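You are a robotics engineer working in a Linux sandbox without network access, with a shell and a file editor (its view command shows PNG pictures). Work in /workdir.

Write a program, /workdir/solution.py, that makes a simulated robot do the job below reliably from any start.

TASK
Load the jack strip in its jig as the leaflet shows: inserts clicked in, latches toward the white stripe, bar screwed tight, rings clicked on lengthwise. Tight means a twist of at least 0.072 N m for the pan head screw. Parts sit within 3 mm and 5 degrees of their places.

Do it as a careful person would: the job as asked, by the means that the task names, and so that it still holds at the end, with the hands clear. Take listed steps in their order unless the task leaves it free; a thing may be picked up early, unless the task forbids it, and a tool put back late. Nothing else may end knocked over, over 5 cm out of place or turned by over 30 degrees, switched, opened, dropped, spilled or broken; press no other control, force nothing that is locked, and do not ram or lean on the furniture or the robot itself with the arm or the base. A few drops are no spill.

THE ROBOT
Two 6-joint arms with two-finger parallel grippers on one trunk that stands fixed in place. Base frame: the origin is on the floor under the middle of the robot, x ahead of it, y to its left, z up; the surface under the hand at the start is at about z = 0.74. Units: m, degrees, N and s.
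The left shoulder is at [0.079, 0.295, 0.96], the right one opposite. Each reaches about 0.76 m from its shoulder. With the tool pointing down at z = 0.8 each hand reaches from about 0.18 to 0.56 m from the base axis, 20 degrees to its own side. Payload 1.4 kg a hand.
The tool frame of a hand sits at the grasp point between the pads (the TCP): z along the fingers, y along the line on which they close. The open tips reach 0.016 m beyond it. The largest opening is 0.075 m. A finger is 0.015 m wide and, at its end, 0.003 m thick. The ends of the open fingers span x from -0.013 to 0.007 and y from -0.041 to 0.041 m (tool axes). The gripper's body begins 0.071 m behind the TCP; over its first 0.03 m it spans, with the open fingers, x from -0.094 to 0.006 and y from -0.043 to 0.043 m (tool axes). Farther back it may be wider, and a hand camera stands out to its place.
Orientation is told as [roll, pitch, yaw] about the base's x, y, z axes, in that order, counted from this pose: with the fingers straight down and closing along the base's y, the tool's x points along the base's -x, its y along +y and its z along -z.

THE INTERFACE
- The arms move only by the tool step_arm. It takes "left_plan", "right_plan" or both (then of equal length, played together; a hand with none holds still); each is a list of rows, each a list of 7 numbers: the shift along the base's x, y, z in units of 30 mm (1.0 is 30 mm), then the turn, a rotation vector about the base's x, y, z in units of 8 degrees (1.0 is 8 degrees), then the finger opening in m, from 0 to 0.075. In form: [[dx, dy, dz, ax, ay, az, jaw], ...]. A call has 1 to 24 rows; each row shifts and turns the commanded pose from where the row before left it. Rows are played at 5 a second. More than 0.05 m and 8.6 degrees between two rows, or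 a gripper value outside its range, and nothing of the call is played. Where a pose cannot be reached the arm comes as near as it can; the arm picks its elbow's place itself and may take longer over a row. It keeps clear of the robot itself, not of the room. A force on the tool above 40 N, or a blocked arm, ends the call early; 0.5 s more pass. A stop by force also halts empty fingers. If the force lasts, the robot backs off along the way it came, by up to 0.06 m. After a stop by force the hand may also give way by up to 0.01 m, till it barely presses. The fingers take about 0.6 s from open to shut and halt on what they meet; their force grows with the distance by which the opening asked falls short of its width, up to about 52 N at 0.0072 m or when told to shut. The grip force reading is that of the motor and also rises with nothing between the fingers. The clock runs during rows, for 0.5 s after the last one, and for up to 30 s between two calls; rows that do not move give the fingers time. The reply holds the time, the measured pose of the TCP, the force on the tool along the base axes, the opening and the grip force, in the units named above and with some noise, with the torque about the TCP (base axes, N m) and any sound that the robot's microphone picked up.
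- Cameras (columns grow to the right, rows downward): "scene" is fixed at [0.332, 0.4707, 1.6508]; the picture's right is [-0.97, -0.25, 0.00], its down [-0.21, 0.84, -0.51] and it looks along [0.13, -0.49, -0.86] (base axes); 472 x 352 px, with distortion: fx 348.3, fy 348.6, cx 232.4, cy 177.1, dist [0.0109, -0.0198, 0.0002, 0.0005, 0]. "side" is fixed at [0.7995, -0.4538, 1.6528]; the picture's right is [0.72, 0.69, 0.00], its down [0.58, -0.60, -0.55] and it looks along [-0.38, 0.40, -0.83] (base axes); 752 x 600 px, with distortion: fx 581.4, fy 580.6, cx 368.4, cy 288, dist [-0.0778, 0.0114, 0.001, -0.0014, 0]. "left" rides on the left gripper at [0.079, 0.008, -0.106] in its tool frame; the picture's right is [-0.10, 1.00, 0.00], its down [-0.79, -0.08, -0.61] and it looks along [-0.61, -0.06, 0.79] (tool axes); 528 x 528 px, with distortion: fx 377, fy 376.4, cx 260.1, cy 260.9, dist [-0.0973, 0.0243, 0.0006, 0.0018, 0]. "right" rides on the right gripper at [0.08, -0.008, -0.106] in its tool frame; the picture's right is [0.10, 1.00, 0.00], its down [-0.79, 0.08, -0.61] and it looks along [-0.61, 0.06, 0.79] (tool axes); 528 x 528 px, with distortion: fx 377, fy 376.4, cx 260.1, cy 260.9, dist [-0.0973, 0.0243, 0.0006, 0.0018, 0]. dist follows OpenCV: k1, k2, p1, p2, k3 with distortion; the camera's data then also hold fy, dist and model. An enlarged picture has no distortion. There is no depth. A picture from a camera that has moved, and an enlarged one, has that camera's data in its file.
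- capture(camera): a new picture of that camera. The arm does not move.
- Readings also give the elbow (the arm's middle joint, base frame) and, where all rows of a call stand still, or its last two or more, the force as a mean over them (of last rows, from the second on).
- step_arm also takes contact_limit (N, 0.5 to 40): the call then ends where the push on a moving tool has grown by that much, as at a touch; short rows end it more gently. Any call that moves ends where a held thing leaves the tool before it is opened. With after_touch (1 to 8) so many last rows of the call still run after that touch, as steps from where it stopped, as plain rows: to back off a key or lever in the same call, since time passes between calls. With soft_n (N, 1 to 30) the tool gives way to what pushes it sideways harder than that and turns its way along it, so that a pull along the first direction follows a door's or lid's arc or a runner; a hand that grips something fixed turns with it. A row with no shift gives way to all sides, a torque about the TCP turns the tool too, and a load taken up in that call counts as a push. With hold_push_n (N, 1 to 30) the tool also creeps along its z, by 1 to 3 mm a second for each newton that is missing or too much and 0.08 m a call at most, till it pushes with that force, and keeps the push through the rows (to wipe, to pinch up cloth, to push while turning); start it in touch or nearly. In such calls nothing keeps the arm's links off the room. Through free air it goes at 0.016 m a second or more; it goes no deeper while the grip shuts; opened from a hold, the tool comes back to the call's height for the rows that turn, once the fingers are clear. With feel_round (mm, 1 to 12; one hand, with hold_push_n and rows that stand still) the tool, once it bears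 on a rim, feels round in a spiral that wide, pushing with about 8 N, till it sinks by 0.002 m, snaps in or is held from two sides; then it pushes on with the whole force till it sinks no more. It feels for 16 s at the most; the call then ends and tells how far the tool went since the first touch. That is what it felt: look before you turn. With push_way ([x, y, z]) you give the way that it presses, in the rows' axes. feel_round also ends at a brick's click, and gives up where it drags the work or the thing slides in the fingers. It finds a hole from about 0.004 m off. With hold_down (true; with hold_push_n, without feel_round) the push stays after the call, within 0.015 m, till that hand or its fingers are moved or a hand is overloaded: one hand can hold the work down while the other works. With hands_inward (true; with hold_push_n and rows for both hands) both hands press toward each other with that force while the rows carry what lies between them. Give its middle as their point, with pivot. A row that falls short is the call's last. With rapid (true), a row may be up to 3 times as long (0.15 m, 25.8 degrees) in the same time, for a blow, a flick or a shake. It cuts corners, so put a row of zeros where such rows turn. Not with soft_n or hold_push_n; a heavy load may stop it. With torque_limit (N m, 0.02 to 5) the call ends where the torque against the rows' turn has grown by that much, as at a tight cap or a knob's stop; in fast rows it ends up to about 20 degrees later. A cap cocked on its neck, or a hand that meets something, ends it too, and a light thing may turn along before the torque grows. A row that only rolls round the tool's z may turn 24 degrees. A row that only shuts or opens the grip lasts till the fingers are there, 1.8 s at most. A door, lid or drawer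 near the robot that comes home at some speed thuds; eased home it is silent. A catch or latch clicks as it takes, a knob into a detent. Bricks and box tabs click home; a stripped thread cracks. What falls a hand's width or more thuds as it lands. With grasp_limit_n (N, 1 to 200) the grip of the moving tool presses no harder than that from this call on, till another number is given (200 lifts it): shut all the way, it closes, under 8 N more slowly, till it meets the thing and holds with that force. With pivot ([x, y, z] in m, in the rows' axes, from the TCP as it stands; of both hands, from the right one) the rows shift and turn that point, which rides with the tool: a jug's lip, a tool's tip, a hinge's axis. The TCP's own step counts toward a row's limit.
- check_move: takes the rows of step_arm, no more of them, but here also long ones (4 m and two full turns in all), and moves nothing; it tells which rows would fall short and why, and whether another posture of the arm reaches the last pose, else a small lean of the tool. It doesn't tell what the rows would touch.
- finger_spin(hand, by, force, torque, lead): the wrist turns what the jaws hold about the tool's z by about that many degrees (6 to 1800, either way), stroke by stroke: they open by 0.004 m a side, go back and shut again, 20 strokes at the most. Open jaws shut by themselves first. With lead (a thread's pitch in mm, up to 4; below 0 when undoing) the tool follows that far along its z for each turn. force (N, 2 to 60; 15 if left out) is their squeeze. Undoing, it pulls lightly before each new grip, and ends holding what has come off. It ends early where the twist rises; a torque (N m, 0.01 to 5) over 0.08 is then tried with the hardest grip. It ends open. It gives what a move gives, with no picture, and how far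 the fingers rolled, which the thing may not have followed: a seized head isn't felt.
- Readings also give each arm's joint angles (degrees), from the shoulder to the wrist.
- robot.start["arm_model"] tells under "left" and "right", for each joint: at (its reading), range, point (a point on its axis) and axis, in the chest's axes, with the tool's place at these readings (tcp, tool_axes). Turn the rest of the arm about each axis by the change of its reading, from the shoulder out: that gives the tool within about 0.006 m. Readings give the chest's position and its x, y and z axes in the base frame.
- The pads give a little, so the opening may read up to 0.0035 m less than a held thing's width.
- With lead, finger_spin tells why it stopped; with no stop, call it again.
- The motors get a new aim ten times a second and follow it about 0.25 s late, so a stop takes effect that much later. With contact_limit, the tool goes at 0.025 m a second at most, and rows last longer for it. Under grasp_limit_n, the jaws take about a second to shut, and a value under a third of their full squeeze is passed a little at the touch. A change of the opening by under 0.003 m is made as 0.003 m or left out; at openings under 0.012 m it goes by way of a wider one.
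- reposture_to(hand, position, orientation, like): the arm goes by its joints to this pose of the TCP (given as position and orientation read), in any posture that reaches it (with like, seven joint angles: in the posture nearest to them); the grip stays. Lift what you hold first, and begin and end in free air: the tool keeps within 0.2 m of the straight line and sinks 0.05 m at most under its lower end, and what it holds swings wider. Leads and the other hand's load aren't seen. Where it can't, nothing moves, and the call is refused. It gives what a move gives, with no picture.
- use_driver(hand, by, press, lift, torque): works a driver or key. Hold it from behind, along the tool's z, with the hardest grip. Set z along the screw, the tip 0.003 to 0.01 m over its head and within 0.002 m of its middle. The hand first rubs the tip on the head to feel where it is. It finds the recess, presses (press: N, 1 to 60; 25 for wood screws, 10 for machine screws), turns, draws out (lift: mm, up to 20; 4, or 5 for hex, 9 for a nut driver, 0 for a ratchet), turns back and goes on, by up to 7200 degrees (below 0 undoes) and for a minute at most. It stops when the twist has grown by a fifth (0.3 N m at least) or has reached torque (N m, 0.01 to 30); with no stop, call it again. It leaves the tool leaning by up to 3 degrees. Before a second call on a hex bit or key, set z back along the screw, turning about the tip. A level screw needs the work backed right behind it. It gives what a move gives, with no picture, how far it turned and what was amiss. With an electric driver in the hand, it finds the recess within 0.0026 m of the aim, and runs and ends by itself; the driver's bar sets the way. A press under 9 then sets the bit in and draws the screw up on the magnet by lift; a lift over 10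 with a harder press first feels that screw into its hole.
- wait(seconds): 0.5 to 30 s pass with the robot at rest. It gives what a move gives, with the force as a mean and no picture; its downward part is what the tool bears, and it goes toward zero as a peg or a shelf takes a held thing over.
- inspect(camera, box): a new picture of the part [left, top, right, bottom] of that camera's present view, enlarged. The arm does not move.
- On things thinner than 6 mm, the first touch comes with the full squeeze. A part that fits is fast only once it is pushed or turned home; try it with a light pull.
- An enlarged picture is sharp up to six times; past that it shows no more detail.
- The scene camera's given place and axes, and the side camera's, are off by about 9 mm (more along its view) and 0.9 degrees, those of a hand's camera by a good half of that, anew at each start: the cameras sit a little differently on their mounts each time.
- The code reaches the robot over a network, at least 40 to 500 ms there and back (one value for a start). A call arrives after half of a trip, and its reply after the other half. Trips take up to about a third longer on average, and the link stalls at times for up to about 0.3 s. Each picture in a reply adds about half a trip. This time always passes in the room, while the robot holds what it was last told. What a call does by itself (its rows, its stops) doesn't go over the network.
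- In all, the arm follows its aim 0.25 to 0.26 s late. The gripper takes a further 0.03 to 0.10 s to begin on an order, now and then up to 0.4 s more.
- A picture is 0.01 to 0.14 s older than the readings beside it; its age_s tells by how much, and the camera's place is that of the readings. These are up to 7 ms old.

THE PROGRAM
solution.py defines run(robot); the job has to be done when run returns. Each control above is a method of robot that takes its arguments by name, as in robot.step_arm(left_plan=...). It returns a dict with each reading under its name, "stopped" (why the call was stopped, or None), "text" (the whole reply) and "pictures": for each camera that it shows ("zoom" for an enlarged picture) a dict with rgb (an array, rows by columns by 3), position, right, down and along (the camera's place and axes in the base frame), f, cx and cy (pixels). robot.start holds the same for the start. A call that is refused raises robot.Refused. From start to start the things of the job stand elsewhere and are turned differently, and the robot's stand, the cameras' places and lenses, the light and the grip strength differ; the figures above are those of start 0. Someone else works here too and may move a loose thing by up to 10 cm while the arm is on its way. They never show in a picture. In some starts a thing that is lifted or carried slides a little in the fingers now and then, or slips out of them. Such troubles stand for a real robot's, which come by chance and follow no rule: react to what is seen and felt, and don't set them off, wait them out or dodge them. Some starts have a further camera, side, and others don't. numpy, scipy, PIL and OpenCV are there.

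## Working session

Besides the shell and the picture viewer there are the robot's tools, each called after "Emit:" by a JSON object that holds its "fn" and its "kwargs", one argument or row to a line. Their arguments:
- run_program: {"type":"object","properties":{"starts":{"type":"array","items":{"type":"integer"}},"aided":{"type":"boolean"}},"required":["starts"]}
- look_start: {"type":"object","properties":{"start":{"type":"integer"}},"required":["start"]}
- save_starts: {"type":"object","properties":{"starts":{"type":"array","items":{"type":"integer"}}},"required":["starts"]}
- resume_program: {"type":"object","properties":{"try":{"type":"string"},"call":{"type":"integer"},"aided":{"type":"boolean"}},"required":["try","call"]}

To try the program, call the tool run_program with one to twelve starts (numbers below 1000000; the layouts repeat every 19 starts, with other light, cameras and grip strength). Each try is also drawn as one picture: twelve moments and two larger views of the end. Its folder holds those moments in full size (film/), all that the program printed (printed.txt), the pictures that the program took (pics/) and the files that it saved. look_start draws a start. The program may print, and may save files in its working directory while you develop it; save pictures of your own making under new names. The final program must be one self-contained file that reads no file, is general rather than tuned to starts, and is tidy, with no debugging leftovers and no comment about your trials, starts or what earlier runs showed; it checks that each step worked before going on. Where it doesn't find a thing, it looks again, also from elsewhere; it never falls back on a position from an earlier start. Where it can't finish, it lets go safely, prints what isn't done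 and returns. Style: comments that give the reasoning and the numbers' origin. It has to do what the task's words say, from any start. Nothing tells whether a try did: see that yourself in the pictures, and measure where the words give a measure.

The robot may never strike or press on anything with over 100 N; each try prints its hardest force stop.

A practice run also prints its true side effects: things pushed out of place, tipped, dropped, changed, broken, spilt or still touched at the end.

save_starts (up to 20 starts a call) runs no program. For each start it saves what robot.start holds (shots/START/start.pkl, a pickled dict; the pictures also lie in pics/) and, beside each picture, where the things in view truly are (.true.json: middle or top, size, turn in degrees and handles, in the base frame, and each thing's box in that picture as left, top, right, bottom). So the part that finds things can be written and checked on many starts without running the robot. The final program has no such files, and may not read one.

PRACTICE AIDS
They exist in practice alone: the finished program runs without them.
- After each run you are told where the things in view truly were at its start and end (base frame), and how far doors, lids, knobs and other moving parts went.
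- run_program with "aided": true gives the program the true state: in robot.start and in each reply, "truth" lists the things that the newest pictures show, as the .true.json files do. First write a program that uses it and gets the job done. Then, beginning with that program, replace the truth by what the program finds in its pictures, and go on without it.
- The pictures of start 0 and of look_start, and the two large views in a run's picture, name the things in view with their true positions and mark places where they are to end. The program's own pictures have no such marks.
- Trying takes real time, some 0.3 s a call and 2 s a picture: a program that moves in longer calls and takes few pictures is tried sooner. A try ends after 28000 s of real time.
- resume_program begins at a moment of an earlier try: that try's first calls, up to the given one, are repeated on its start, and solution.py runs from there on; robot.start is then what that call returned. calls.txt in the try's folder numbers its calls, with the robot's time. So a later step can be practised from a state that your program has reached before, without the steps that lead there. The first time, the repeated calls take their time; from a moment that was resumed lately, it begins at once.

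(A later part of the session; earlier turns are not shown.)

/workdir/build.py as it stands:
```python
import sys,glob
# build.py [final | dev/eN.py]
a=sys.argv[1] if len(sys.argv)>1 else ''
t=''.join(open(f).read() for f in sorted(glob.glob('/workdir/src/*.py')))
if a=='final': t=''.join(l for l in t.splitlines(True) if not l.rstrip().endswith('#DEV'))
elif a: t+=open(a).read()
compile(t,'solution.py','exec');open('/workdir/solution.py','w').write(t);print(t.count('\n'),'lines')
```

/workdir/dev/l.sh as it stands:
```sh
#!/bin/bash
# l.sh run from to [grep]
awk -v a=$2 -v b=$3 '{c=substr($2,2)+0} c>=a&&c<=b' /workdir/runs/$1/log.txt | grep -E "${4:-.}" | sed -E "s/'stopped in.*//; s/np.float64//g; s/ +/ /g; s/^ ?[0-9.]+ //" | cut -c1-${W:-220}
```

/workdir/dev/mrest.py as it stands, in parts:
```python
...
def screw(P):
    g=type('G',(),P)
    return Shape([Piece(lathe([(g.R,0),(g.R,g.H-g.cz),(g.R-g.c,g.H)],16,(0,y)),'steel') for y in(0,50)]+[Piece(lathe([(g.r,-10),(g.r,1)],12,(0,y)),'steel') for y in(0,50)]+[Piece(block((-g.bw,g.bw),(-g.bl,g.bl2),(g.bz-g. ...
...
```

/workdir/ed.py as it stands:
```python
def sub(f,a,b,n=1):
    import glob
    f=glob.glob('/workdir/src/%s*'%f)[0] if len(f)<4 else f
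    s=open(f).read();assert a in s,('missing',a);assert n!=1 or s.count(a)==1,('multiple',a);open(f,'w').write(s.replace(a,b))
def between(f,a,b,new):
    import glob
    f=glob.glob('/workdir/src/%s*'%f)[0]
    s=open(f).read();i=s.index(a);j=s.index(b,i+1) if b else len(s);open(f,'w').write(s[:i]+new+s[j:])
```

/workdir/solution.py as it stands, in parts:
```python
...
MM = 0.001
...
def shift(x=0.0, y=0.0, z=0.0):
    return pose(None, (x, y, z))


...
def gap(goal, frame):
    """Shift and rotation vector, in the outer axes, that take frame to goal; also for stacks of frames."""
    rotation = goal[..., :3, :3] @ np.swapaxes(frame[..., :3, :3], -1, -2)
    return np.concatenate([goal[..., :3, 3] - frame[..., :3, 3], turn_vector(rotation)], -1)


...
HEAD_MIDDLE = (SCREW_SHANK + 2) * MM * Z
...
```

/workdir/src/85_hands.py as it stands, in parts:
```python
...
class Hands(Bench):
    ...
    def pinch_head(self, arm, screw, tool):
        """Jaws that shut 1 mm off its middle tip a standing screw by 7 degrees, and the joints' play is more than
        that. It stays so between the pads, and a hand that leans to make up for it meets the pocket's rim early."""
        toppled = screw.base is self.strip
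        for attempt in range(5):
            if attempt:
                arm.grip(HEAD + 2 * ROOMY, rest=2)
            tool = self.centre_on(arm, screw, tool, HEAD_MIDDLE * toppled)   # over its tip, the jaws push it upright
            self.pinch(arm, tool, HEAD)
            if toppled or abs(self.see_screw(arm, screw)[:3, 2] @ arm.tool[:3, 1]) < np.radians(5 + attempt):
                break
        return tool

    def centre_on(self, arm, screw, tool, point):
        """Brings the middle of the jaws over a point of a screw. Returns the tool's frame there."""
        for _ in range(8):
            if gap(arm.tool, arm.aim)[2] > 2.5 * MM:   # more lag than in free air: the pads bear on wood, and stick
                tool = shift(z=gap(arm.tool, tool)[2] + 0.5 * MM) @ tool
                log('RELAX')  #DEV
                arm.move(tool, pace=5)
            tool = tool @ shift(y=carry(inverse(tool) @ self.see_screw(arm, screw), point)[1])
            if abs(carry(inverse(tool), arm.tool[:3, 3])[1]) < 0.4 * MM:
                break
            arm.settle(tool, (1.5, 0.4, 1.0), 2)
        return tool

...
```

```bash
cd /workdir && cat src/50_arm.py
```

```text
# ---------------------------------------------------------------------------
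# The arms. The world's frame is the strip's: each arm learns from pictures of
# the strip where it stands and how far its readings are off.
# ---------------------------------------------------------------------------

TABLE = -28 * MM                # the jig holds the plate this far above the table
TABLE_IN_BASE = 0.74            # from the robot's description
JOINTS = [0, 1, 3, 4, 5, 6]     # the third of the seven angles belongs to no joint
ROW_UNITS = spread(30, 8)
LAG = spread((9, 9, 13), 2)     # a tool that trails its aim by more is held up by something


class Trouble(Exception):
    """A step did not work."""


def squared(frame):
    """A frame whose axes were given with few digits, made square again."""
    return pose(turn(turn_vector(frame[:3, :3])), frame[:3, 3])


def camera_frame(data):
    return squared(pose(np.array([data["right"], data["down"], data["along"]]).T, data["position"]))


def damped(step):
    """Joints that stick and slip make small steps twice as long, so the first 2 mm and 0.6 degrees count half."""
    return step - np.clip(step, -spread(2, 0.6), spread(2, 0.6)) / 2


class Chain:
    """An arm's joints as the robot describes them. Works on stacks of postures and frames."""

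    def __init__(self, start, side):
        model = start["arm_model"][side]
        chest = pose(np.array(start["chest axes"]).T, start["chest position"])
        self.zero = np.radians(model["at"])[JOINTS]
        self.limits = np.radians(model["range"])[JOINTS].T
        self.limits[0, 2] = np.radians(29)   # with a straighter elbow the arm shakes by a centimetre
        self.tool = squared(chest @ pose(np.array(model["tool_axes"]).T, model["tcp"]))
        self.points = carry(chest, model["point"])[JOINTS]
        self.axes = unit(np.array(model["axis"])[JOINTS] @ chest[:3, :3].T)
        self.twists = np.zeros((6, 4, 4))
        self.twists[:, :3, :3] = np.cross(np.eye(3), self.axes[:, None])
        self.twists[:, :3, 3] = np.cross(self.points, self.axes)

    def forward(self, angles):
        """The tool's frames and their Jacobians."""
        frames, axes, points = np.tile(np.eye(4), (len(angles), 1, 1)), [], []
        for twist, axis, point, angle in zip(self.twists, self.axes, self.points, (angles - self.zero).T):
            axes.append(frames[:, :3, :3] @ axis)
            points.append(frames[:, :3, :3] @ point + frames[:, :3, 3])
            angle = angle[:, None, None]
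            frames = frames @ (np.eye(4) + np.sin(angle) * twist + (1 - np.cos(angle)) * (twist @ twist))
        frames = frames @ self.tool
        columns = np.concatenate([np.cross(axes, frames[:, :3, 3] - np.array(points)), axes], -1)
        return frames, np.moveaxis(columns, 0, -1)

    def solve(self, goals, limits):
        """The postures within limits that come nearest to the goals, and whether they reach them."""
        angles = np.tile(np.radians([0.0, 30, 80, 60, 90, 0]), (len(goals), 1))   # hand down, elbow up
        scale = np.array([1, 1, 1, 0.2, 0.2, 0.2])   # a radian counts as the hand's length
        open_ = np.arange(len(goals))
        for _ in range(24):
            if not len(open_):
                break
            now = angles[open_]
            frames, jacobians = self.forward(now)
            misses = (gap(goals[open_], frames) * scale)[..., None]
            slopes = np.swapaxes(jacobians, 1, 2) * scale
            # Damping that grows with the miss keeps the search calm where a goal is out of reach.
            damping = (1e-5 + 0.05 * (misses ** 2).sum(1, keepdims=True)) * np.eye(6)
            for _ in range(2):   # the second time without the joints that would pass their limits
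                steps = np.linalg.solve(slopes @ np.swapaxes(slopes, 1, 2) + damping, slopes @ misses)[..., 0]
                slopes *= np.where(steps > 0, now < limits[1], now > limits[0])[..., None]
            steps *= np.minimum(1, 0.5 / (np.abs(steps).max(1, keepdims=True) + 1e-12))
            angles[open_] = np.clip(now + steps, *limits)
            open_ = open_[np.linalg.norm(misses, axis=(1, 2)) > 0.03 * MM]
        return angles, ~np.isin(np.arange(len(goals)), open_)


class Arm:
    # What is unknown about an arm, with spreads that add up to the errors in the robot's description:
    # the strip's pose in the base frame, the zeros of the joints, and the camera's seat on the hand.
    DOUBTS = np.r_[spread((1000, 1000, 10), (0.4, 0.4, 1000)),
                   np.radians([0.5, 0.5, 0.5, 4, 2, 3]), spread(5, 0.4)]

    def __init__(self, robot, side):
        self.robot, self.side = robot, side
        self.outward = 1 if side == "left" else -1
        self.chain = Chain(robot.start, side)
        self._note(robot.start)
        self.command, self.jaw = self.reading, WIDE_OPEN
        self.clicked = False
        self.lens = robot.start["pictures"][side]
        self.given_mount = inverse(self.reading) @ camera_frame(self.lens)
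        self.sightings, self.finger_sighting = [], None
        self.expected = np.r_[0, 0, TABLE_IN_BASE - TABLE, np.zeros(15)]
        self._assume(self.expected)

    # --- where the hand truly is

    def _assume(self, errors):
        self.errors = errors
        self.stand = inverse(stepped(pose(turn(errors[5] * Z)), np.r_[errors[:5], 0]))
        self.offsets = errors[6:12]
        self.mount = stepped(self.given_mount, errors[12:])

    def _angles(self, read_frame):
        return self.chain.solve(read_frame[None], self.chain.limits + [[-0.3], [0.3]])[0][0]   # soft joints overshoot

    def placed(self, angles):
        """The true tool frames for postures as the motors read them."""
        return self.stand @ self.chain.forward(angles + self.offsets)[0]

    def postures(self, frames):
        """Motor angles for true tool frames, and the degrees left to the nearest limit (below 0: no way)."""
        angles, reached = self.chain.solve(inverse(self.stand) @ np.array(frames), self.chain.limits + self.offsets)
        angles = angles - self.offsets
        slack = np.minimum(angles - self.chain.limits[0], self.chain.limits[1] - angles).min(1)
        return angles, np.where(reached, np.degrees(slack), -90)

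    def reaches(self, frames, slack):
        return (self.postures(frames)[1] > slack).all()

    @property
    def tool(self):
        return self.placed(self._angles(self.reading)[None])[0]

    @property
    def aim(self):
        """Where the tool would be if the soft joints followed their command exactly."""
        return self.placed(self._angles(self.command)[None])[0]

    def anchor(self, error=None):
        """Takes out an error that a picture has shown at this posture; with none, goes back to the calibration."""
        if error is None:
            self._assume(self.errors)
        else:
            self.stand = inverse(error) @ self.stand

    def learn_fingers(self, picture, fit):
        self.finger_sighting = inverse(picture.camera) @ fit.frame
        self._calibrate()

    def learn_strip(self, picture, fit):
        # Play in the joints leaves about 0.7 mm and 0.13 degrees that no calibration explains.
        covariance = np.linalg.inv(fit.weight + np.eye(6)) + np.diag(spread(0.7, 0.13) ** 2)
        self.sightings.append((self._angles(self.reading), inverse(picture.camera) @ fit.frame,
                               np.linalg.inv(np.linalg.cholesky(covariance))))
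        if len(self.sightings) == 1:
            strip = inverse(self.stand) @ fit.frame
            self.errors = np.r_[strip[:3, 3], 0, 0, np.arctan2(strip[1, 0], strip[0, 0]), self.errors[6:]]
        self._calibrate()

    def _calibrate(self):
        def misses(errors):
            self._assume(errors)
            parts = [(errors - self.expected) / self.DOUBTS]
            if self.finger_sighting is not None:   # the fingers are fitted to about 0.3 mm
                parts.append((self.mount @ self.finger_sighting)[:3, 3] / (0.3 * MM))
            if self.sightings:
                angles, strips, scales = map(np.array, zip(*self.sightings))
                parts.append(scales @ gap(self.placed(angles) @ self.mount @ strips, np.eye(4))[..., None])
            return np.concatenate([part.ravel() for part in parts])

        self._assume(least_squares(misses, self.errors, loss="soft_l1", f_scale=2, max_nfev=40).x)
        log('calib', self.side, len(self.sightings), self.errors[:6] * U, np.degrees(self.offsets), self.errors[12:] * U, 'worst', np.abs(misses(self.errors)).max().round(1))  #DEV

    # --- moving

    def _note(self, reply):
        rotation = Rotation.from_euler("xyz", reply[f"{self.side}_orientation"], degrees=True).as_matrix()
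        self.reading = pose(rotation @ FINGERS_DOWN, reply[f"{self.side}_position"])
        self.opening = reply[f"{self.side}_opening"]
        self.force = np.array(reply[f"{self.side}_contact_force"])
        self.reply = reply

    def play(self, angles, jaw=None, pace=40, rest=0, **options):
        """Moves through postures, at most pace mm a row. Tells whether it got to the end."""
        self.jaw = self.jaw if jaw is None else float(np.clip(jaw, 0, WIDE_OPEN))
        rows, angles = [], np.clip(angles, *self.chain.limits)
        # A stretched arm swings its elbow far for a short step, and then shakes: a degree counts as 5 mm.
        swings = np.degrees(abs(np.diff(angles, axis=0, prepend=[self._angles(self.command)]))[:, :3].max(1))
        for frame, swing in zip(self.chain.forward(angles)[0], swings):
            step = gap(frame, self.command)
            length = max(np.linalg.norm(step[:3]) / MM, 5 * swing)
            count = int(max(length / pace, np.linalg.norm(step[3:] / ROW_UNITS[3:]))) + 1
            rows += [[*(step / count / ROW_UNITS).tolist(), self.jaw]] * count
            self.command = frame
        rows += [[0.0] * 6 + [self.jaw]] * rest
        for first in range(0, len(rows), 24):
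            self._note(self.robot.step_arm(**{f"{self.side}_plan": rows[first:first + 24]}, **options))
            self.clicked |= "snap" in self.reply["text"]
            trace(self, len(rows), options)  #DEV
            if self.reply["stopped"] or "out of reach" in self.reply["text"]:
                self.command = self.reading   # a call that ends early leaves the command where the tool is
                return False
        return True

    def move(self, frame, **options):
        """Aims the tool at a true frame, along a straight line."""
        return self.play(self.postures([frame])[0], **options)

    def correct(self, frame, **options):
        """Changes the aim by what the tool lacks to a frame."""
        aim = stepped(self.aim, damped(gap(frame, self.tool)))
        return self.move(stepped(frame, np.clip(gap(aim, frame), -LAG, LAG)), **options)

    def settle(self, frame, within, tries=6):
        """Corrects till the tool is within so many millimetres of a frame, along its own axes."""
        for _ in range(tries):
            if (abs(carry(inverse(frame), self.tool[:3, 3])) < np.multiply(within, MM)).all():
                break
            self.correct(frame, pace=5)

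    def rise(self, height, **options):
        return self.move(shift(z=height) @ self.aim, **options)

    def feel_in(self, force):
        """Feels round for a hole below and pushes home. The robot then leaves its command where the
        tool has got to, or, if it found nothing, 5 mm lower."""
        unfinished = self.move(self.aim, rest=10, hold_push_n=force, push_way=[0, 0, -1], feel_round=3)
        self.command = shift(z=-5 * MM * unfinished) @ self.reading

    def reset_aim(self):
        """Rows only add to the robot's command; this sets it. For use in free air."""
        position, orientation, like = (self.reply[f"{self.side}_{name}"]
                                       for name in ("position", "orientation", "joint angles"))
        self._note(self.reply)
        with contextlib.suppress(self.robot.Refused):   # at the very end of its reach the old command has to do
            reply = self.robot.reposture_to(hand=self.side, position=position, orientation=orientation, like=like)
            self.command = self.reading
            self._note(reply)
            trace(self, 0, 'reset')  #DEV

    def grip(self, jaw, **options):
        return self.move(self.aim, jaw=jaw, **options)

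    # --- looking

    def look(self, point=None, width=None, past_fingers=True):
        """A picture about width metres wide at a point, or of the whole view."""
        box = [0, 0, *(np.array(self.lens["rgb"].shape[1::-1]) - 1)]
        if point is not None:
            seen = carry(inverse(self.tool @ self.mount), point)
            flat = seen[:2] / seen[2]
            flat *= 1 + self.lens["dist"][0] * min(flat @ flat, 1)
            half = np.clip(width / seen[2] * self.lens["f"], box[2] / 6, box[2]) / 2   # sharp up to six times
            middle = np.clip(flat * self.lens["f"] + (self.lens["cx"], self.lens["cy"]), half, np.array(box[2:]) - half)
            box = [*(middle - half), *(middle + half)]
        data = self.robot.inspect(camera=self.side, box=[int(round(edge)) for edge in box])["pictures"]["zoom"]
        self.reading = camera_frame(data) @ inverse(self.given_mount)   # the arm may have crept since
        tool = self.tool
        blinds = [(make_hand(self.opening), tool)] if past_fingers else []
        return numbered(self, data, Picture(data, tool @ self.mount, blinds))  #DEV
        return Picture(data, tool @ self.mount, blinds)


## run 030: FINAL build of old/src9 (= old/final_030.py), starts 71-82: 11/12 (76 failed on left screw). Start numbers used 0-82.
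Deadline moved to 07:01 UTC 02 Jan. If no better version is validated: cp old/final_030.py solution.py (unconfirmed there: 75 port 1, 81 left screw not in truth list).
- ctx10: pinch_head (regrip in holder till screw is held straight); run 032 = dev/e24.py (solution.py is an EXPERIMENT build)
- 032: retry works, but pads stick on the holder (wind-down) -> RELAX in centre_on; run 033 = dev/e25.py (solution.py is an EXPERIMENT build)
```

```bash
cd /workdir/dev && python3 pk2.py '033*' | head -120; grep -c RELAX ../runs/033*/log.txt 2>/dev/null || ls ../runs | tail
```

```text
50 c113 5.,119.: [n15 z1.9 y est0 true?] | [n9 z0.4 y est0 true0] | [n9 z1.2 y est-8 true8] [n2 z0.8 y est-5 true6] held -5,0 true6
50 c192 -35.,-46.: [n6 z1. y est0 true1] |R [n14 z2.1 y est-0 true0] | [n7 z1. y est4 true4] held 3,1 true4
52 c127 5.,119.: [n20 z1.9 y est-11 true11] (-15) (-13) [n4 z1.4 y est-4 true6] | [n17 z1.3 y est-0 true1] | [n13 z1.9 y est8 true7]R [n9 z-0.6 y est1 true0] held 1,-1 true0
52 c254 -34.,-30.:R [n16 z-0. y est7 true7] [n3 z0.3 y est7 true8] [n2 z0. y est6 true6] | [n5 z1.3 y est6 true6] [n18 z1.2 y est18 true22] (14)R (15) (14) (14) [n9 z0.6 y est-5 true5] | [n5 z1.4 y est17 true18]R [n19 z0.6 y est13 true13] (13) (13) (13) (12) (13) [n9 z1. y est4 true6] held 3,7 true6
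57 c120 5.,120.: [n15 z1.5 y est-13 true14] [n6 z1.6 y est1 true0] | [n16 z1.8 y est2 true2] | [n6 z1.3 y est-9 true9] (-9) (-8) [n4 z1.8 y est5 true5] held 5,-1 true4
57 c225 -35.,74.: [n6 z1.3 y est9 true9]R [n17 z1.3 y est1 true1] | [n5 z1.2 y est5 true5] [n7 z2.3 y est1 true1] | [n19 z2.1 y est-1 true2] held 0,0 true1
66 c129 10.,-105.:R [n23 z1.8 y est-11 true11] (-11) (-11) (-11) [n6 z2.1 y est0 true1] |RR [n22 z0.1 y est-1 true2] |RR [n21 z0.2 y est0 true1] held -0,0 true0
66 c271 -35.,-61.: [n11 z2.1 y est5 true5] |R [n13 z1.6 y est-1 true1] | [n7 z1.2 y est13 true14] [n2 z1.2 y est9 true8]R [n13 z1.1 y est14 true14] [n10 z1.2 y est-0 true0] held 0,0 true0
67 c213 10.,120.:R [n13 z1.7 y est-9 true10] [n4 z1.2 y est9 true10] [n4 z1.8 y est-11 true13] [n4 z1.8 y est1 true0] |R [n19 z1.4 y est1 true0] |R [n22 z2.3 y est-14 true15] [n8 z2.2 y est-2 true4] held -3,-1 true4
67 c354 -35.,60.: [n8 z1.7 y est-2 true2] | [n10 z1.7 y est-5 true5] [n8 z2.2 y est0 true0] | [n12 z2.1 y est-2 true1] held -0,0 true2
68 c125 10.,120.:R [n17 z0.2 y est-1 true2] |R [n15 z1.2 y est0 true2] |R [n20 z0.7 y est-3 true4] held -3,-2 true4
68 c228 -35.,15.: [n15 z2.3 y est6 true6]R [n19 z1.2 y est6 true0] | [n19 z1.9 y est3 true3] | [n6 z1.6 y est3 true3] held 2,2 true3
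75 c139 10.,-106.:RR [n28 z1.2 y est9 true9] [n6 z1.4 y est3 true3] |RR [n28 z2.2 y est1 true3] |RR [n28 z2.7 y est4 true6] held 4,-1 true5
75 c307 -35.,-30.:RR [n23 z0.1 y est-0 true0] |R [n16 z0.9 y est-0 true0] |R [n12 z0.9 y est-1 true0] held 0,0 true0
76 c128 5.,120.: [n20 z0.6 y est-8 true8] [n2 z1. y est-9 true10] [n11 z1.1 y est-1 true1] | [n21 z1.4 y est-9 true9] [n7 z1.3 y est-1 true1] | [n11 z0.9 y est0 true1] held -0,-1 true0
76 c281 -35.,59.: [n9 z1.9 y est3 true4] |R [n8 z0.5 y est-0 true0] |R [n12 z0.9 y est6 true6] [n5 z1.3 y est-2 true3] held -2,2 true3
../runs/033_start50/log.txt:1
../runs/033_start52/log.txt:4
../runs/033_start57/log.txt:1
../runs/033_start66/log.txt:7
../runs/033_start67/log.txt:3
../runs/033_start68/log.txt:4
../runs/033_start75/log.txt:10
../runs/033_start76/log.txt:2
```

```bash
cd /workdir/dev && W=170 ./l.sh 033_start66 129 215 'RELAX|head|at grip|gripped|held' | head -70; grep -n "screw" ../src/80_plans.py ../src/30_parts.py; grep -n "PAD\b" ../src/30_parts.py ../src/60_ground.py | head
```

```text
c139 fit head p89 screw [ 95.8 357.5 -18.3 -0.4 -2.7 179.8] 0.63 [ 2.67 2.03 11.89] [10.22 -0.15]
c141 RELAX
c143 fit head p90 screw [ 95.8 358.1 -17.5 -0.4 -2.2 179.8] 0.63 [ 3.06 1.02 12.15] [10.39 0.17]
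c146 fit head p91 screw [ 95.6 358.1 -17.9 -0.4 -2.5 179.8] 0.62 [ 3.17 1.6 12.25] [10.22 0.12]
c149 fit head p92 screw [ 95.9 358.2 -17.7 -0.5 -2.3 179.8] 0.62 [ 3.69 1.38 12.19] [10.12 -0.21]
c152 fit head p93 screw [ 95.7 358.8 -18. -0.4 -2.4 179.8] 0.62 [ 3.48 0.93 12.5 ] [10.08 -0.16]
c154 fit head p94 screw [ 95.7 358.4 -17.9 -0.3 -2.4 179.8] 0.62 [ 3.5 1.04 12.28] [10.09 -0.04]
c157 fit head p95 screw [ 95.5 358.4 -17.7 -0.3 -2.3 179.8] 0.63 [ 3.33 0.48 12.15] [10.18 -0.2 ]
c160 fit head p96 screw [ 95.4 358.4 -17.8 -0.3 -2.4 179.8] 0.63 [ 3.25 0.45 12.32] [10.1 -0.17]
c162 at grip [ 1.15 0.34 0.23 0.23 -0.45 0.04]
c163 TRUE pan head screw [0.599, 0.36, 0.757] -93.00 11
c163 gripped [-0.36 0.54 0.09 0.22 -0.04 0.12]
c164 fit head p97 screw [ 96.1 358.7 -17.5 -18. -1.6 178.5] 0.62 [ 2.85 0.21 12.29] [ 7.75 -11.07]
c166 fit head p98 screw [ 96.3 358.3 -17.4 -18.4 -1.2 178.4] 0.59 [ 2.93 0.21 12.2 ] [ 7.97 -11.38]
c169 fit head p99 screw [ 95.9 358.7 -17.7 -18.4 -1.2 178.4] 0.60 [ 3.14 -1.17 13.07] [ 7.7 -11.27]
c172 fit head p100 screw [ 96.1 358.5 -17.5 -18.6 -1.2 178.4] 0.59 [ 2.95 -2.23 12.41] [ 7.69 -11.32]
c172 at grip [-0.21 -0.21 -0.07 -0.05 -0.11 0.05]
c173 TRUE pan head screw [0.6, 0.36, 0.757] -94.00 1
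c173 gripped [0.67 0.4 0.51 0.34 0.03 0.05]
c174 fit head p101 screw [ 95.6 358.8 -18. -0.3 -4.3 179.6] 0.62 [ 3.04 0.23 13.23] [9.27 0.15]
c175 TRUE pan head screw [0.6, 0.36, 0.757] -94.00 0
c179 fit head p102 screw [ 95.6 357.9 -17.9 -0.5 -2.2 179.5] 0.62 [ 3.86 0.99 12.15] [10.24 -0.15]
c181 fit head p103 screw [ 95.5 358.4 -18.2 -0.5 -2.4 179.5] 0.62 [ 3.83 0.96 12.25] [10.17 -0.14]
c183 RELAX
c185 fit head p104 screw [ 95.6 358.1 -17.6 -0.4 -2.1 179.5] 0.62 [ 3.8 0.97 12.28] [10.4 -0.07]
c188 fit head p105 screw [ 95.7 358.9 -17.8 -0.4 -2.2 179.5] 0.61 [ 3.62 0.62 12.58] [10.41 0.06]
c191 fit head p106 screw [ 95.5 358.6 -17.9 -0.5 -2.3 179.5] 0.62 [ 3.63 0.9 12.52] [10.17 -0.43]
c194 fit head p107 screw [ 95.7 358.5 -17.7 -0.4 -2.1 179.5] 0.62 [ 3.64 1.07 12.43] [10.41 0.05]
c197 fit head p108 screw [ 95.6 358.4 -17.8 -0.3 -2.1 179.5] 0.62 [ 3.4 0.53 12.29] [10.4 0.23]
c199 RELAX
c201 fit head p109 screw [ 95.8 357.9 -17.7 -0.5 -2.3 179.5] 0.61 [ 3.36 0.54 12.23] [10.35 0.02]
c203 at grip [-0.05 0.88 0.2 0.03 -0. 0.02]
c204 TRUE pan head screw [0.6, 0.36, 0.757] -94.00 2
c204 gripped [ 0.35 0.58 0.51 0. -0.1 -0. ]
c205 fit head p110 screw [ 95.2 359. -18. -1.8 -1.7 179.7] 0.63 [ 3.73 0.2 13.24] [10.29 -0.98]
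c213 RELAX
c215 fit head p111 screw [ 95.4 358.4 -17.7 -0.6 -2.3 179.4] 0.61 [ 3.87 1.98 12.47] [10.29 -0.23]
../src/80_plans.py:15:    if kind == "screw":   # the jaws spit out a head that is less than 3 mm inside the pads' edges
../src/80_plans.py:34:        symmetry = {"bar": 180, "ring": 180, "screw": 15}.get(kind, 360)
../src/80_plans.py:69:GRIPS = {kind: Grips(kind) for kind in (*INSERT_TOPS, "bar", "ring", "screw")}
../src/30_parts.py:10:COUNTS = {"bar": 1, "screw": 2, "ring": 2, **{colour: LOADING.count(colour) for colour in LOADING}}
../src/30_parts.py:11:HOLDERS = {"ring holder": ("ring", 5.3), "screw holder": ("screw", 5.5)}   # what stands in it, and how deep
../src/30_parts.py:15:POST = 112.0            # from the strip's middle to each screw
../src/30_parts.py:23:RECESS = 2.87           # the radius of the recess in a screw's head
../src/30_parts.py:25:THREAD = 34.0           # a screw's tip meets the thread this high above the plate
../src/30_parts.py:140:def make_screw():
../src/30_parts.py:175:SHAPES.update({"jig": make_jig(), "plate": make_plate(), "bar": make_bar(), "ring": make_ring(), "screw": make_screw(),
../src/30_parts.py:176:               "ring holder": make_holder(18.4, 9, 10, 14), "screw holder": make_holder(17, 11, 15.5, 17),
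../src/30_parts.py:28:PAD = 16.0              # the pads touch this far beyond it, as the robot's description says
../src/60_ground.py:72:                for xs, zs in (((-8, 7), (10.5, PAD)), ((-16, 7), (2, 10.5))) for s in (-1, 1)]
```

```bash
cd /workdir/dev && W=170 ./l.sh 033_start66 213 272 'RELAX|head|at grip|gripped|held' | head -70; sed -n 1,68p ../src/80_plans.py; sed -n 136,150p ../src/30_parts.py; grep -n HEAD_MIDDLE ../src/*.py | head -3
```

```text
c213 RELAX
c215 fit head p111 screw [ 95.4 358.4 -17.7 -0.6 -2.3 179.4] 0.61 [ 3.87 1.98 12.47] [10.29 -0.23]
c217 RELAX
c219 fit head p112 screw [ 95.3 358.8 -17.6 -0.5 -2.4 179.5] 0.61 [ 3.5 1.35 13.41] [10.27 -0.1 ]
c222 fit head p113 screw [ 95.5 358.8 -17.7 -0.6 -2.4 179.5] 0.61 [ 3.08 0.8 14.76] [10.23 -0.08]
c225 fit head p114 screw [ 95.3 358.5 -18.1 -0.6 -2.6 179.5] 0.61 [ 2.99 0.89 15.47] [10.07 -0.37]
c228 fit head p115 screw [ 95.6 359.3 -17.7 -0.7 -2.2 179.4] 0.61 [ 4.35 2.21 12.58] [10.02 -0.72]
c231 fit head p116 screw [ 95.5 358.4 -18.1 -0.6 -2.6 179.5] 0.61 [ 3.37 -0.19 15.26] [ 9.92 -0.09]
c231 at grip [-0.17 -1.04 0.48 -0.13 -0.08 -0.09]
c232 TRUE pan head screw [0.6, 0.36, 0.757] -93.00 1
c232 gripped [ 1.21 -0.73 1.22 0.11 -0.52 -0.08]
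c233 fit head p117 screw [ 95.9 358.2 -17.8 -1. -2.7 179.6] 0.59 [ 3.16 0.26 15.52] [10.03 0.04]
c234 TRUE pan head screw [0.598, 0.36, 0.778] -93.00 0
c235 fit held p118 screw [ 93.1 359.1 3.4 -0.4 -2.7 178. ] 0.58 [ 0.55 0.27 -0.04 -0.37 0.07 1.67] [ 1.06 0.27 27.25]
c236 TRUE pan head screw [0.529, 0.282, 0.839] -25.00 11
c237 TRUE pan head screw [0.505, 0.116, 0.85] 87.00 0
c238 TRUE pan head screw [0.505, 0.116, 0.829] 87.00 0
c240 TRUE pan head screw [0.505, 0.116, 0.828] 87.00 0
c240 fit held p121 screw [ 0.3 115.8 53.6 -0.2 0.3 -1.3] 0.52 [ 0.14 0. -0.11 -0.42 0.33 1.6 ] [ 1.21 0.28 27.15]
c241 TRUE pan head screw [0.506, 0.113, 0.824] 87.00 0
c243 TRUE pan head screw [0.505, 0.113, 0.824] 87.00 0
c243 fit held p124 screw [ 0.6 113.1 49.2 -0.5 0.2 -1.2] 0.48 [ 0.06 -0.04 -0. -0.06 0.23 1.32] [ 1.27 0.24 27.15]
c244 TRUE pan head screw [0.506, 0.112, 0.818] 87.00 0
c246 fit held p127 screw [ 0.9 111.7 43.5 -0.3 0.3 -1.1] 0.53 [ 0.28 0.1 -0.54 -0.42 -0.14 1.26] [ 1.54 0.34 26.61]
c247 TRUE pan head screw [0.504, 0.112, 0.814] 87.00 0
c249 fit held p130 screw [ -0.9 112.3 39.3 -0.2 0. -0.5] 0.54 [-0.14 -0.12 0.34 0.24 0.22 0.65] [ 1.4 0.22 26.95]
c250 TRUE pan head screw [0.506, 0.112, 0.817] 87.00 0
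c252 fit held p133 screw [ 1. 111.7 41.8 -0.2 0. -1.1] 0.53 [-0.01 0.07 0.02 -0.49 0.03 1.1 ] [ 1.39 0.3 26.97]
c253 TRUE pan head screw [0.504, 0.112, 0.815] 87.00 0
c254 TRUE pan head screw [0.505, 0.112, 0.816] 87.00 0
c255 fit held p136 screw [ -0.4 111.9 41.3 -0.3 0.1 -1.4] 0.53 [ 0.13 -0.01 -0.2 -0.13 0.06 1.43] [ 1.52 0.28 26.77]
c256 TRUE pan head screw [0.505, 0.112, 0.811] 87.00 0
c258 TRUE pan head screw [0.505, 0.112, 0.81] 87.00 0
c260 TRUE pan head screw [0.505, 0.112, 0.809] 87.00 0
# ---------------------------------------------------------------------------
# Planning: which hand takes a thing, how, and where it sets it down
# ---------------------------------------------------------------------------

HOVER = 25 * MM   # a hand takes its close looks from this far above where it grips or lets go
REGRIP = 8.0      # what setting a thing down on its way costs, in the units of Grips.costs


def grip_sites(kind):
    """A point of the thing, the hand's yaws, the width there, the point's x and z in the tool's frame, a cost."""
    if kind == "bar":   # held anywhere but at its middle, it droops
        return [((0, 0, 7), (90,), 16.1, (0, 12), 0)]
    if kind == "ring":
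        return [((0, 0, 30), (0,), 12, (0, 10), 0), ((0, 0, 22), (90,), 30, (0, 12), 4)]
    if kind == "screw":   # the jaws spit out a head that is less than 3 mm inside the pads' edges
        places = ((0, 10), 0), ((2.5, 11.2), 1), ((-3, 11.2), 1), ((0, 12), 4), ((3.3, 12.4), 7), ((-4, 12.4), 7)
        return [((0, 0, SCREW_SHANK + 2), (0,), 9, place, cost) for place, cost in places]
    if kind == "white":
        return [((0, 0, 28.5), (0, 90, 180, -90), 9.4, (0, 12), 1),
                ((0, 0, 15), (90, -90), 21, (0, 12), 0), ((0, 0, 15), (0, 180), 16.4, (0, 12), 0)]
    top = INSERT_TOPS[kind]
    return [((0, 0, top - 5), (90, -90), 21, (0, 12), 0), ((0, 0, top - 2.5), (90, -90), 21, (0, 12), 2.5),
            ((0, 0, top - 8), (0, 180), 16.4, (0, 12), 0)]


class Grips:
    """All the ways in which a hand can hold one kind of thing."""

    def __init__(self, kind):
        ways = [(shift(*np.multiply(point, MM)) @ facing(yaw, tilt) @ shift(-x * MM, 0, -z * MM), width * MM, cost)
                for point, yaws, width, (x, z), cost in grip_sites(kind)
                for yaw in yaws for tilt in range(-180, 180, 5)]
        self.frames, self.widths, self.dislikes = map(np.array, zip(*ways))
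        symmetry = {"bar": 180, "ring": 180, "screw": 15}.get(kind, 360)
        self.alike = np.array([spin(Z, yaw) for yaw in range(0, 360, symmetry)])
        self.headroom = HOVER   # the arm has to reach this much higher too

    def only(self, frame, width):
        """The one grip in which the thing is held now. It is a little off the planned one, so less has to do."""
        grips = copy.copy(self)
        grips.frames, grips.widths, grips.dislikes = frame[None], np.array([width]), np.zeros(1)
        grips.headroom = HOVER / 2
        return grips

    def costs(self, arm, ground, frames, spare):
        """For each frame of the thing and each grip: the cost, and the tool's frame. The jaws open spare a side."""
        tools = np.array(frames)[:, None, None] @ self.alike @ self.frames[:, None]
        lean = np.degrees(np.arccos(np.clip(-tools[..., 2, 2], -1, 1)))
        costs = np.where((lean < 62) & (abs(tools[..., 2, 1]) < 0.35), (lean / 30) ** 2, np.inf)
        costs += 30 * abs(tools[..., 2, 1])
        # From low down the camera sees glare, and tells distances along the bench badly.
        elevation = np.degrees(np.arcsin(tools[..., 2, :3] @ unit(arm.mount[:3, 3])))
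        costs += (np.maximum(25 - elevation, 0) / 7) ** 2
        for rise in (0, self.headroom):
            open_ = np.isfinite(costs)
            if open_.any():
                slack = arm.postures(shift(z=rise) @ tools[open_])[1]
                strain = (np.maximum(12 - slack, 0) / 6) ** 2 + (np.maximum(8 - slack, 0) / 2.5) ** 2
                costs[open_] += np.where(slack > 1, strain, np.inf)
        for width in np.unique(self.widths):
            open_ = np.isfinite(costs) & (self.widths == width)[:, None]
            if open_.any():
                rooms = ground.room(tools[open_], hand_cloud(arm, width - MM, width + 2 * spare), [0, 2, 5]) / MM
                costs[open_] += np.where(rooms[0] > -4, (2, 0.4, 0.15) @ np.clip(-rooms, 0, 8), np.inf)
        best = costs.argmin(-1)
        return costs.min(-1), np.take_along_axis(tools, best[..., None, None, None], 2)[:, :, 0]


        boxes += [((s * 15, s * 11.05), (-6, 6), (4.1, 22.25)), ((s * 15, s * 1.55), (-6, 6), (22.25, 26.2))]
    return Shape([Piece(block(*box, 0.93) + RING_PEG * Z, "orange") for box in boxes])


def make_screw():
    """Origin: the tip."""
    neck, top = SCREW_SHANK, SCREW_SHANK + SCREW_HEAD
    return Shape([Piece(lathe([(4.56, neck), (4.56, top - 1.1), (3.65, top)], 20), "shiny"),
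                  Piece(lathe([(RECESS, neck + 1), (RECESS, top + 0.01)], 20), "recess"),
                  Piece(lathe([(2.5, 1), (2.5, neck + 1)]), "shiny"),
                  Piece(lathe([(1.75, 0), (2.1, 1)]), "shiny")])


def make_holder(half_width, thickness, height, foot):
    """A wooden block on a foot with two brackets. Origin: middle of its top; y along it."""
../src/30_parts.py:24:HEAD_MIDDLE = (SCREW_SHANK + 2) * MM * Z
../src/85_hands.py:224:            tool = self.centre_on(arm, screw, tool, HEAD_MIDDLE * toppled)   # over its tip, the jaws push it upright
../src/85_hands.py:247:        noted('head', picture, 'screw', fit.frame, fit.score, self.others(screw), at=str(carry(inverse(arm.tool) @ fit.frame, HEAD_MIDDLE) * 1e3), lean=str(np.degrees((inverse(arm.tool) @ fit.frame)[:2, 2])))  #DEV
```

```bash
cd /workdir && cat > p_.py <<'EOF'
from ed import *
sub('85', """        toppled = screw.base is self.strip
        for attempt in range(5):
""", """        toppled = screw.base is self.strip
        highest = tool[2, 3] + 1.2 * MM   # any higher, and the head is left at the pads' very edge
        for attempt in range(5):
""")
sub('85', """            tool = self.centre_on(arm, screw, tool, HEAD_MIDDLE * toppled)   # over its tip, the jaws push it upright
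""", """            # Over its tip, the jaws push a standing screw upright.
            tool = self.centre_on(arm, screw, tool, HEAD_MIDDLE * toppled, highest)
""")
sub('85', "def centre_on(self, arm, screw, tool, point):", "def centre_on(self, arm, screw, tool, point, highest):")
sub('85', "tool = shift(z=gap(arm.tool, tool)[2] + 0.5 * MM) @ tool", "tool = shift(z=min(arm.tool[2, 3] + 0.5 * MM, highest) - tool[2, 3]) @ tool")
EOF
python3 p_.py && rm p_.py && sed -n 215,252p src/85_hands.py && python3 build.py && python3 -c "import ast;ast.parse(open('solution.py').read())" && wc -l solution.py
```

```text
        self.see_held(arm)

    def pinch_head(self, arm, screw, tool):
        """Jaws that shut 1 mm off its middle tip a standing screw by 7 degrees, and the joints' play is more than
        that. It stays so between the pads, and a hand that leans to make up for it meets the pocket's rim early."""
        toppled = screw.base is self.strip
        highest = tool[2, 3] + 1.2 * MM   # any higher, and the head is left at the pads' very edge
        for attempt in range(5):
            if attempt:
                arm.grip(HEAD + 2 * ROOMY, rest=2)
            # Over its tip, the jaws push a standing screw upright.
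            tool = self.centre_on(arm, screw, tool, HEAD_MIDDLE * toppled, highest)
            self.pinch(arm, tool, HEAD)
            if toppled or abs(self.see_screw(arm, screw)[:3, 2] @ arm.tool[:3, 1]) < np.radians(5 + attempt):
                break
        return tool

    def centre_on(self, arm, screw, tool, point, highest):
        """Brings the middle of the jaws over a point of a screw. Returns the tool's frame there."""
        for _ in range(8):
            if gap(arm.tool, arm.aim)[2] > 2.5 * MM:   # more lag than in free air: the pads bear on wood, and stick
                tool = shift(z=min(arm.tool[2, 3] + 0.5 * MM, highest) - tool[2, 3]) @ tool
                log('RELAX')  #DEV
                arm.move(tool, pace=5)
            tool = tool @ shift(y=carry(inverse(tool) @ self.see_screw(arm, screw), point)[1])
            if abs(carry(inverse(tool), arm.tool[:3, 3])[1]) < 0.4 * MM:
                break
            arm.settle(tool, (1.5, 0.4, 1.0), 2)
        return tool

    def see_screw(self, arm, screw):
        """The frame of a screw that is loose in a hole, as this posture's picture shows it."""
        picture = self.close_up(arm, screw, 0.01)
        fit = leaning(picture, screw, screw.frame, 14, IN_HOLE, self.others(screw))
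        noted('head', picture, 'screw', fit.frame, fit.score, self.others(screw), at=str(carry(inverse(arm.tool) @ fit.frame, HEAD_MIDDLE) * 1e3), lean=str(np.degrees((inverse(arm.tool) @ fit.frame)[:2, 2])))  #DEV
        return fit.frame if convincing(fit, screw) else screw.frame

    def check_grip(self, arm):
2332 lines
2332 solution.py
```

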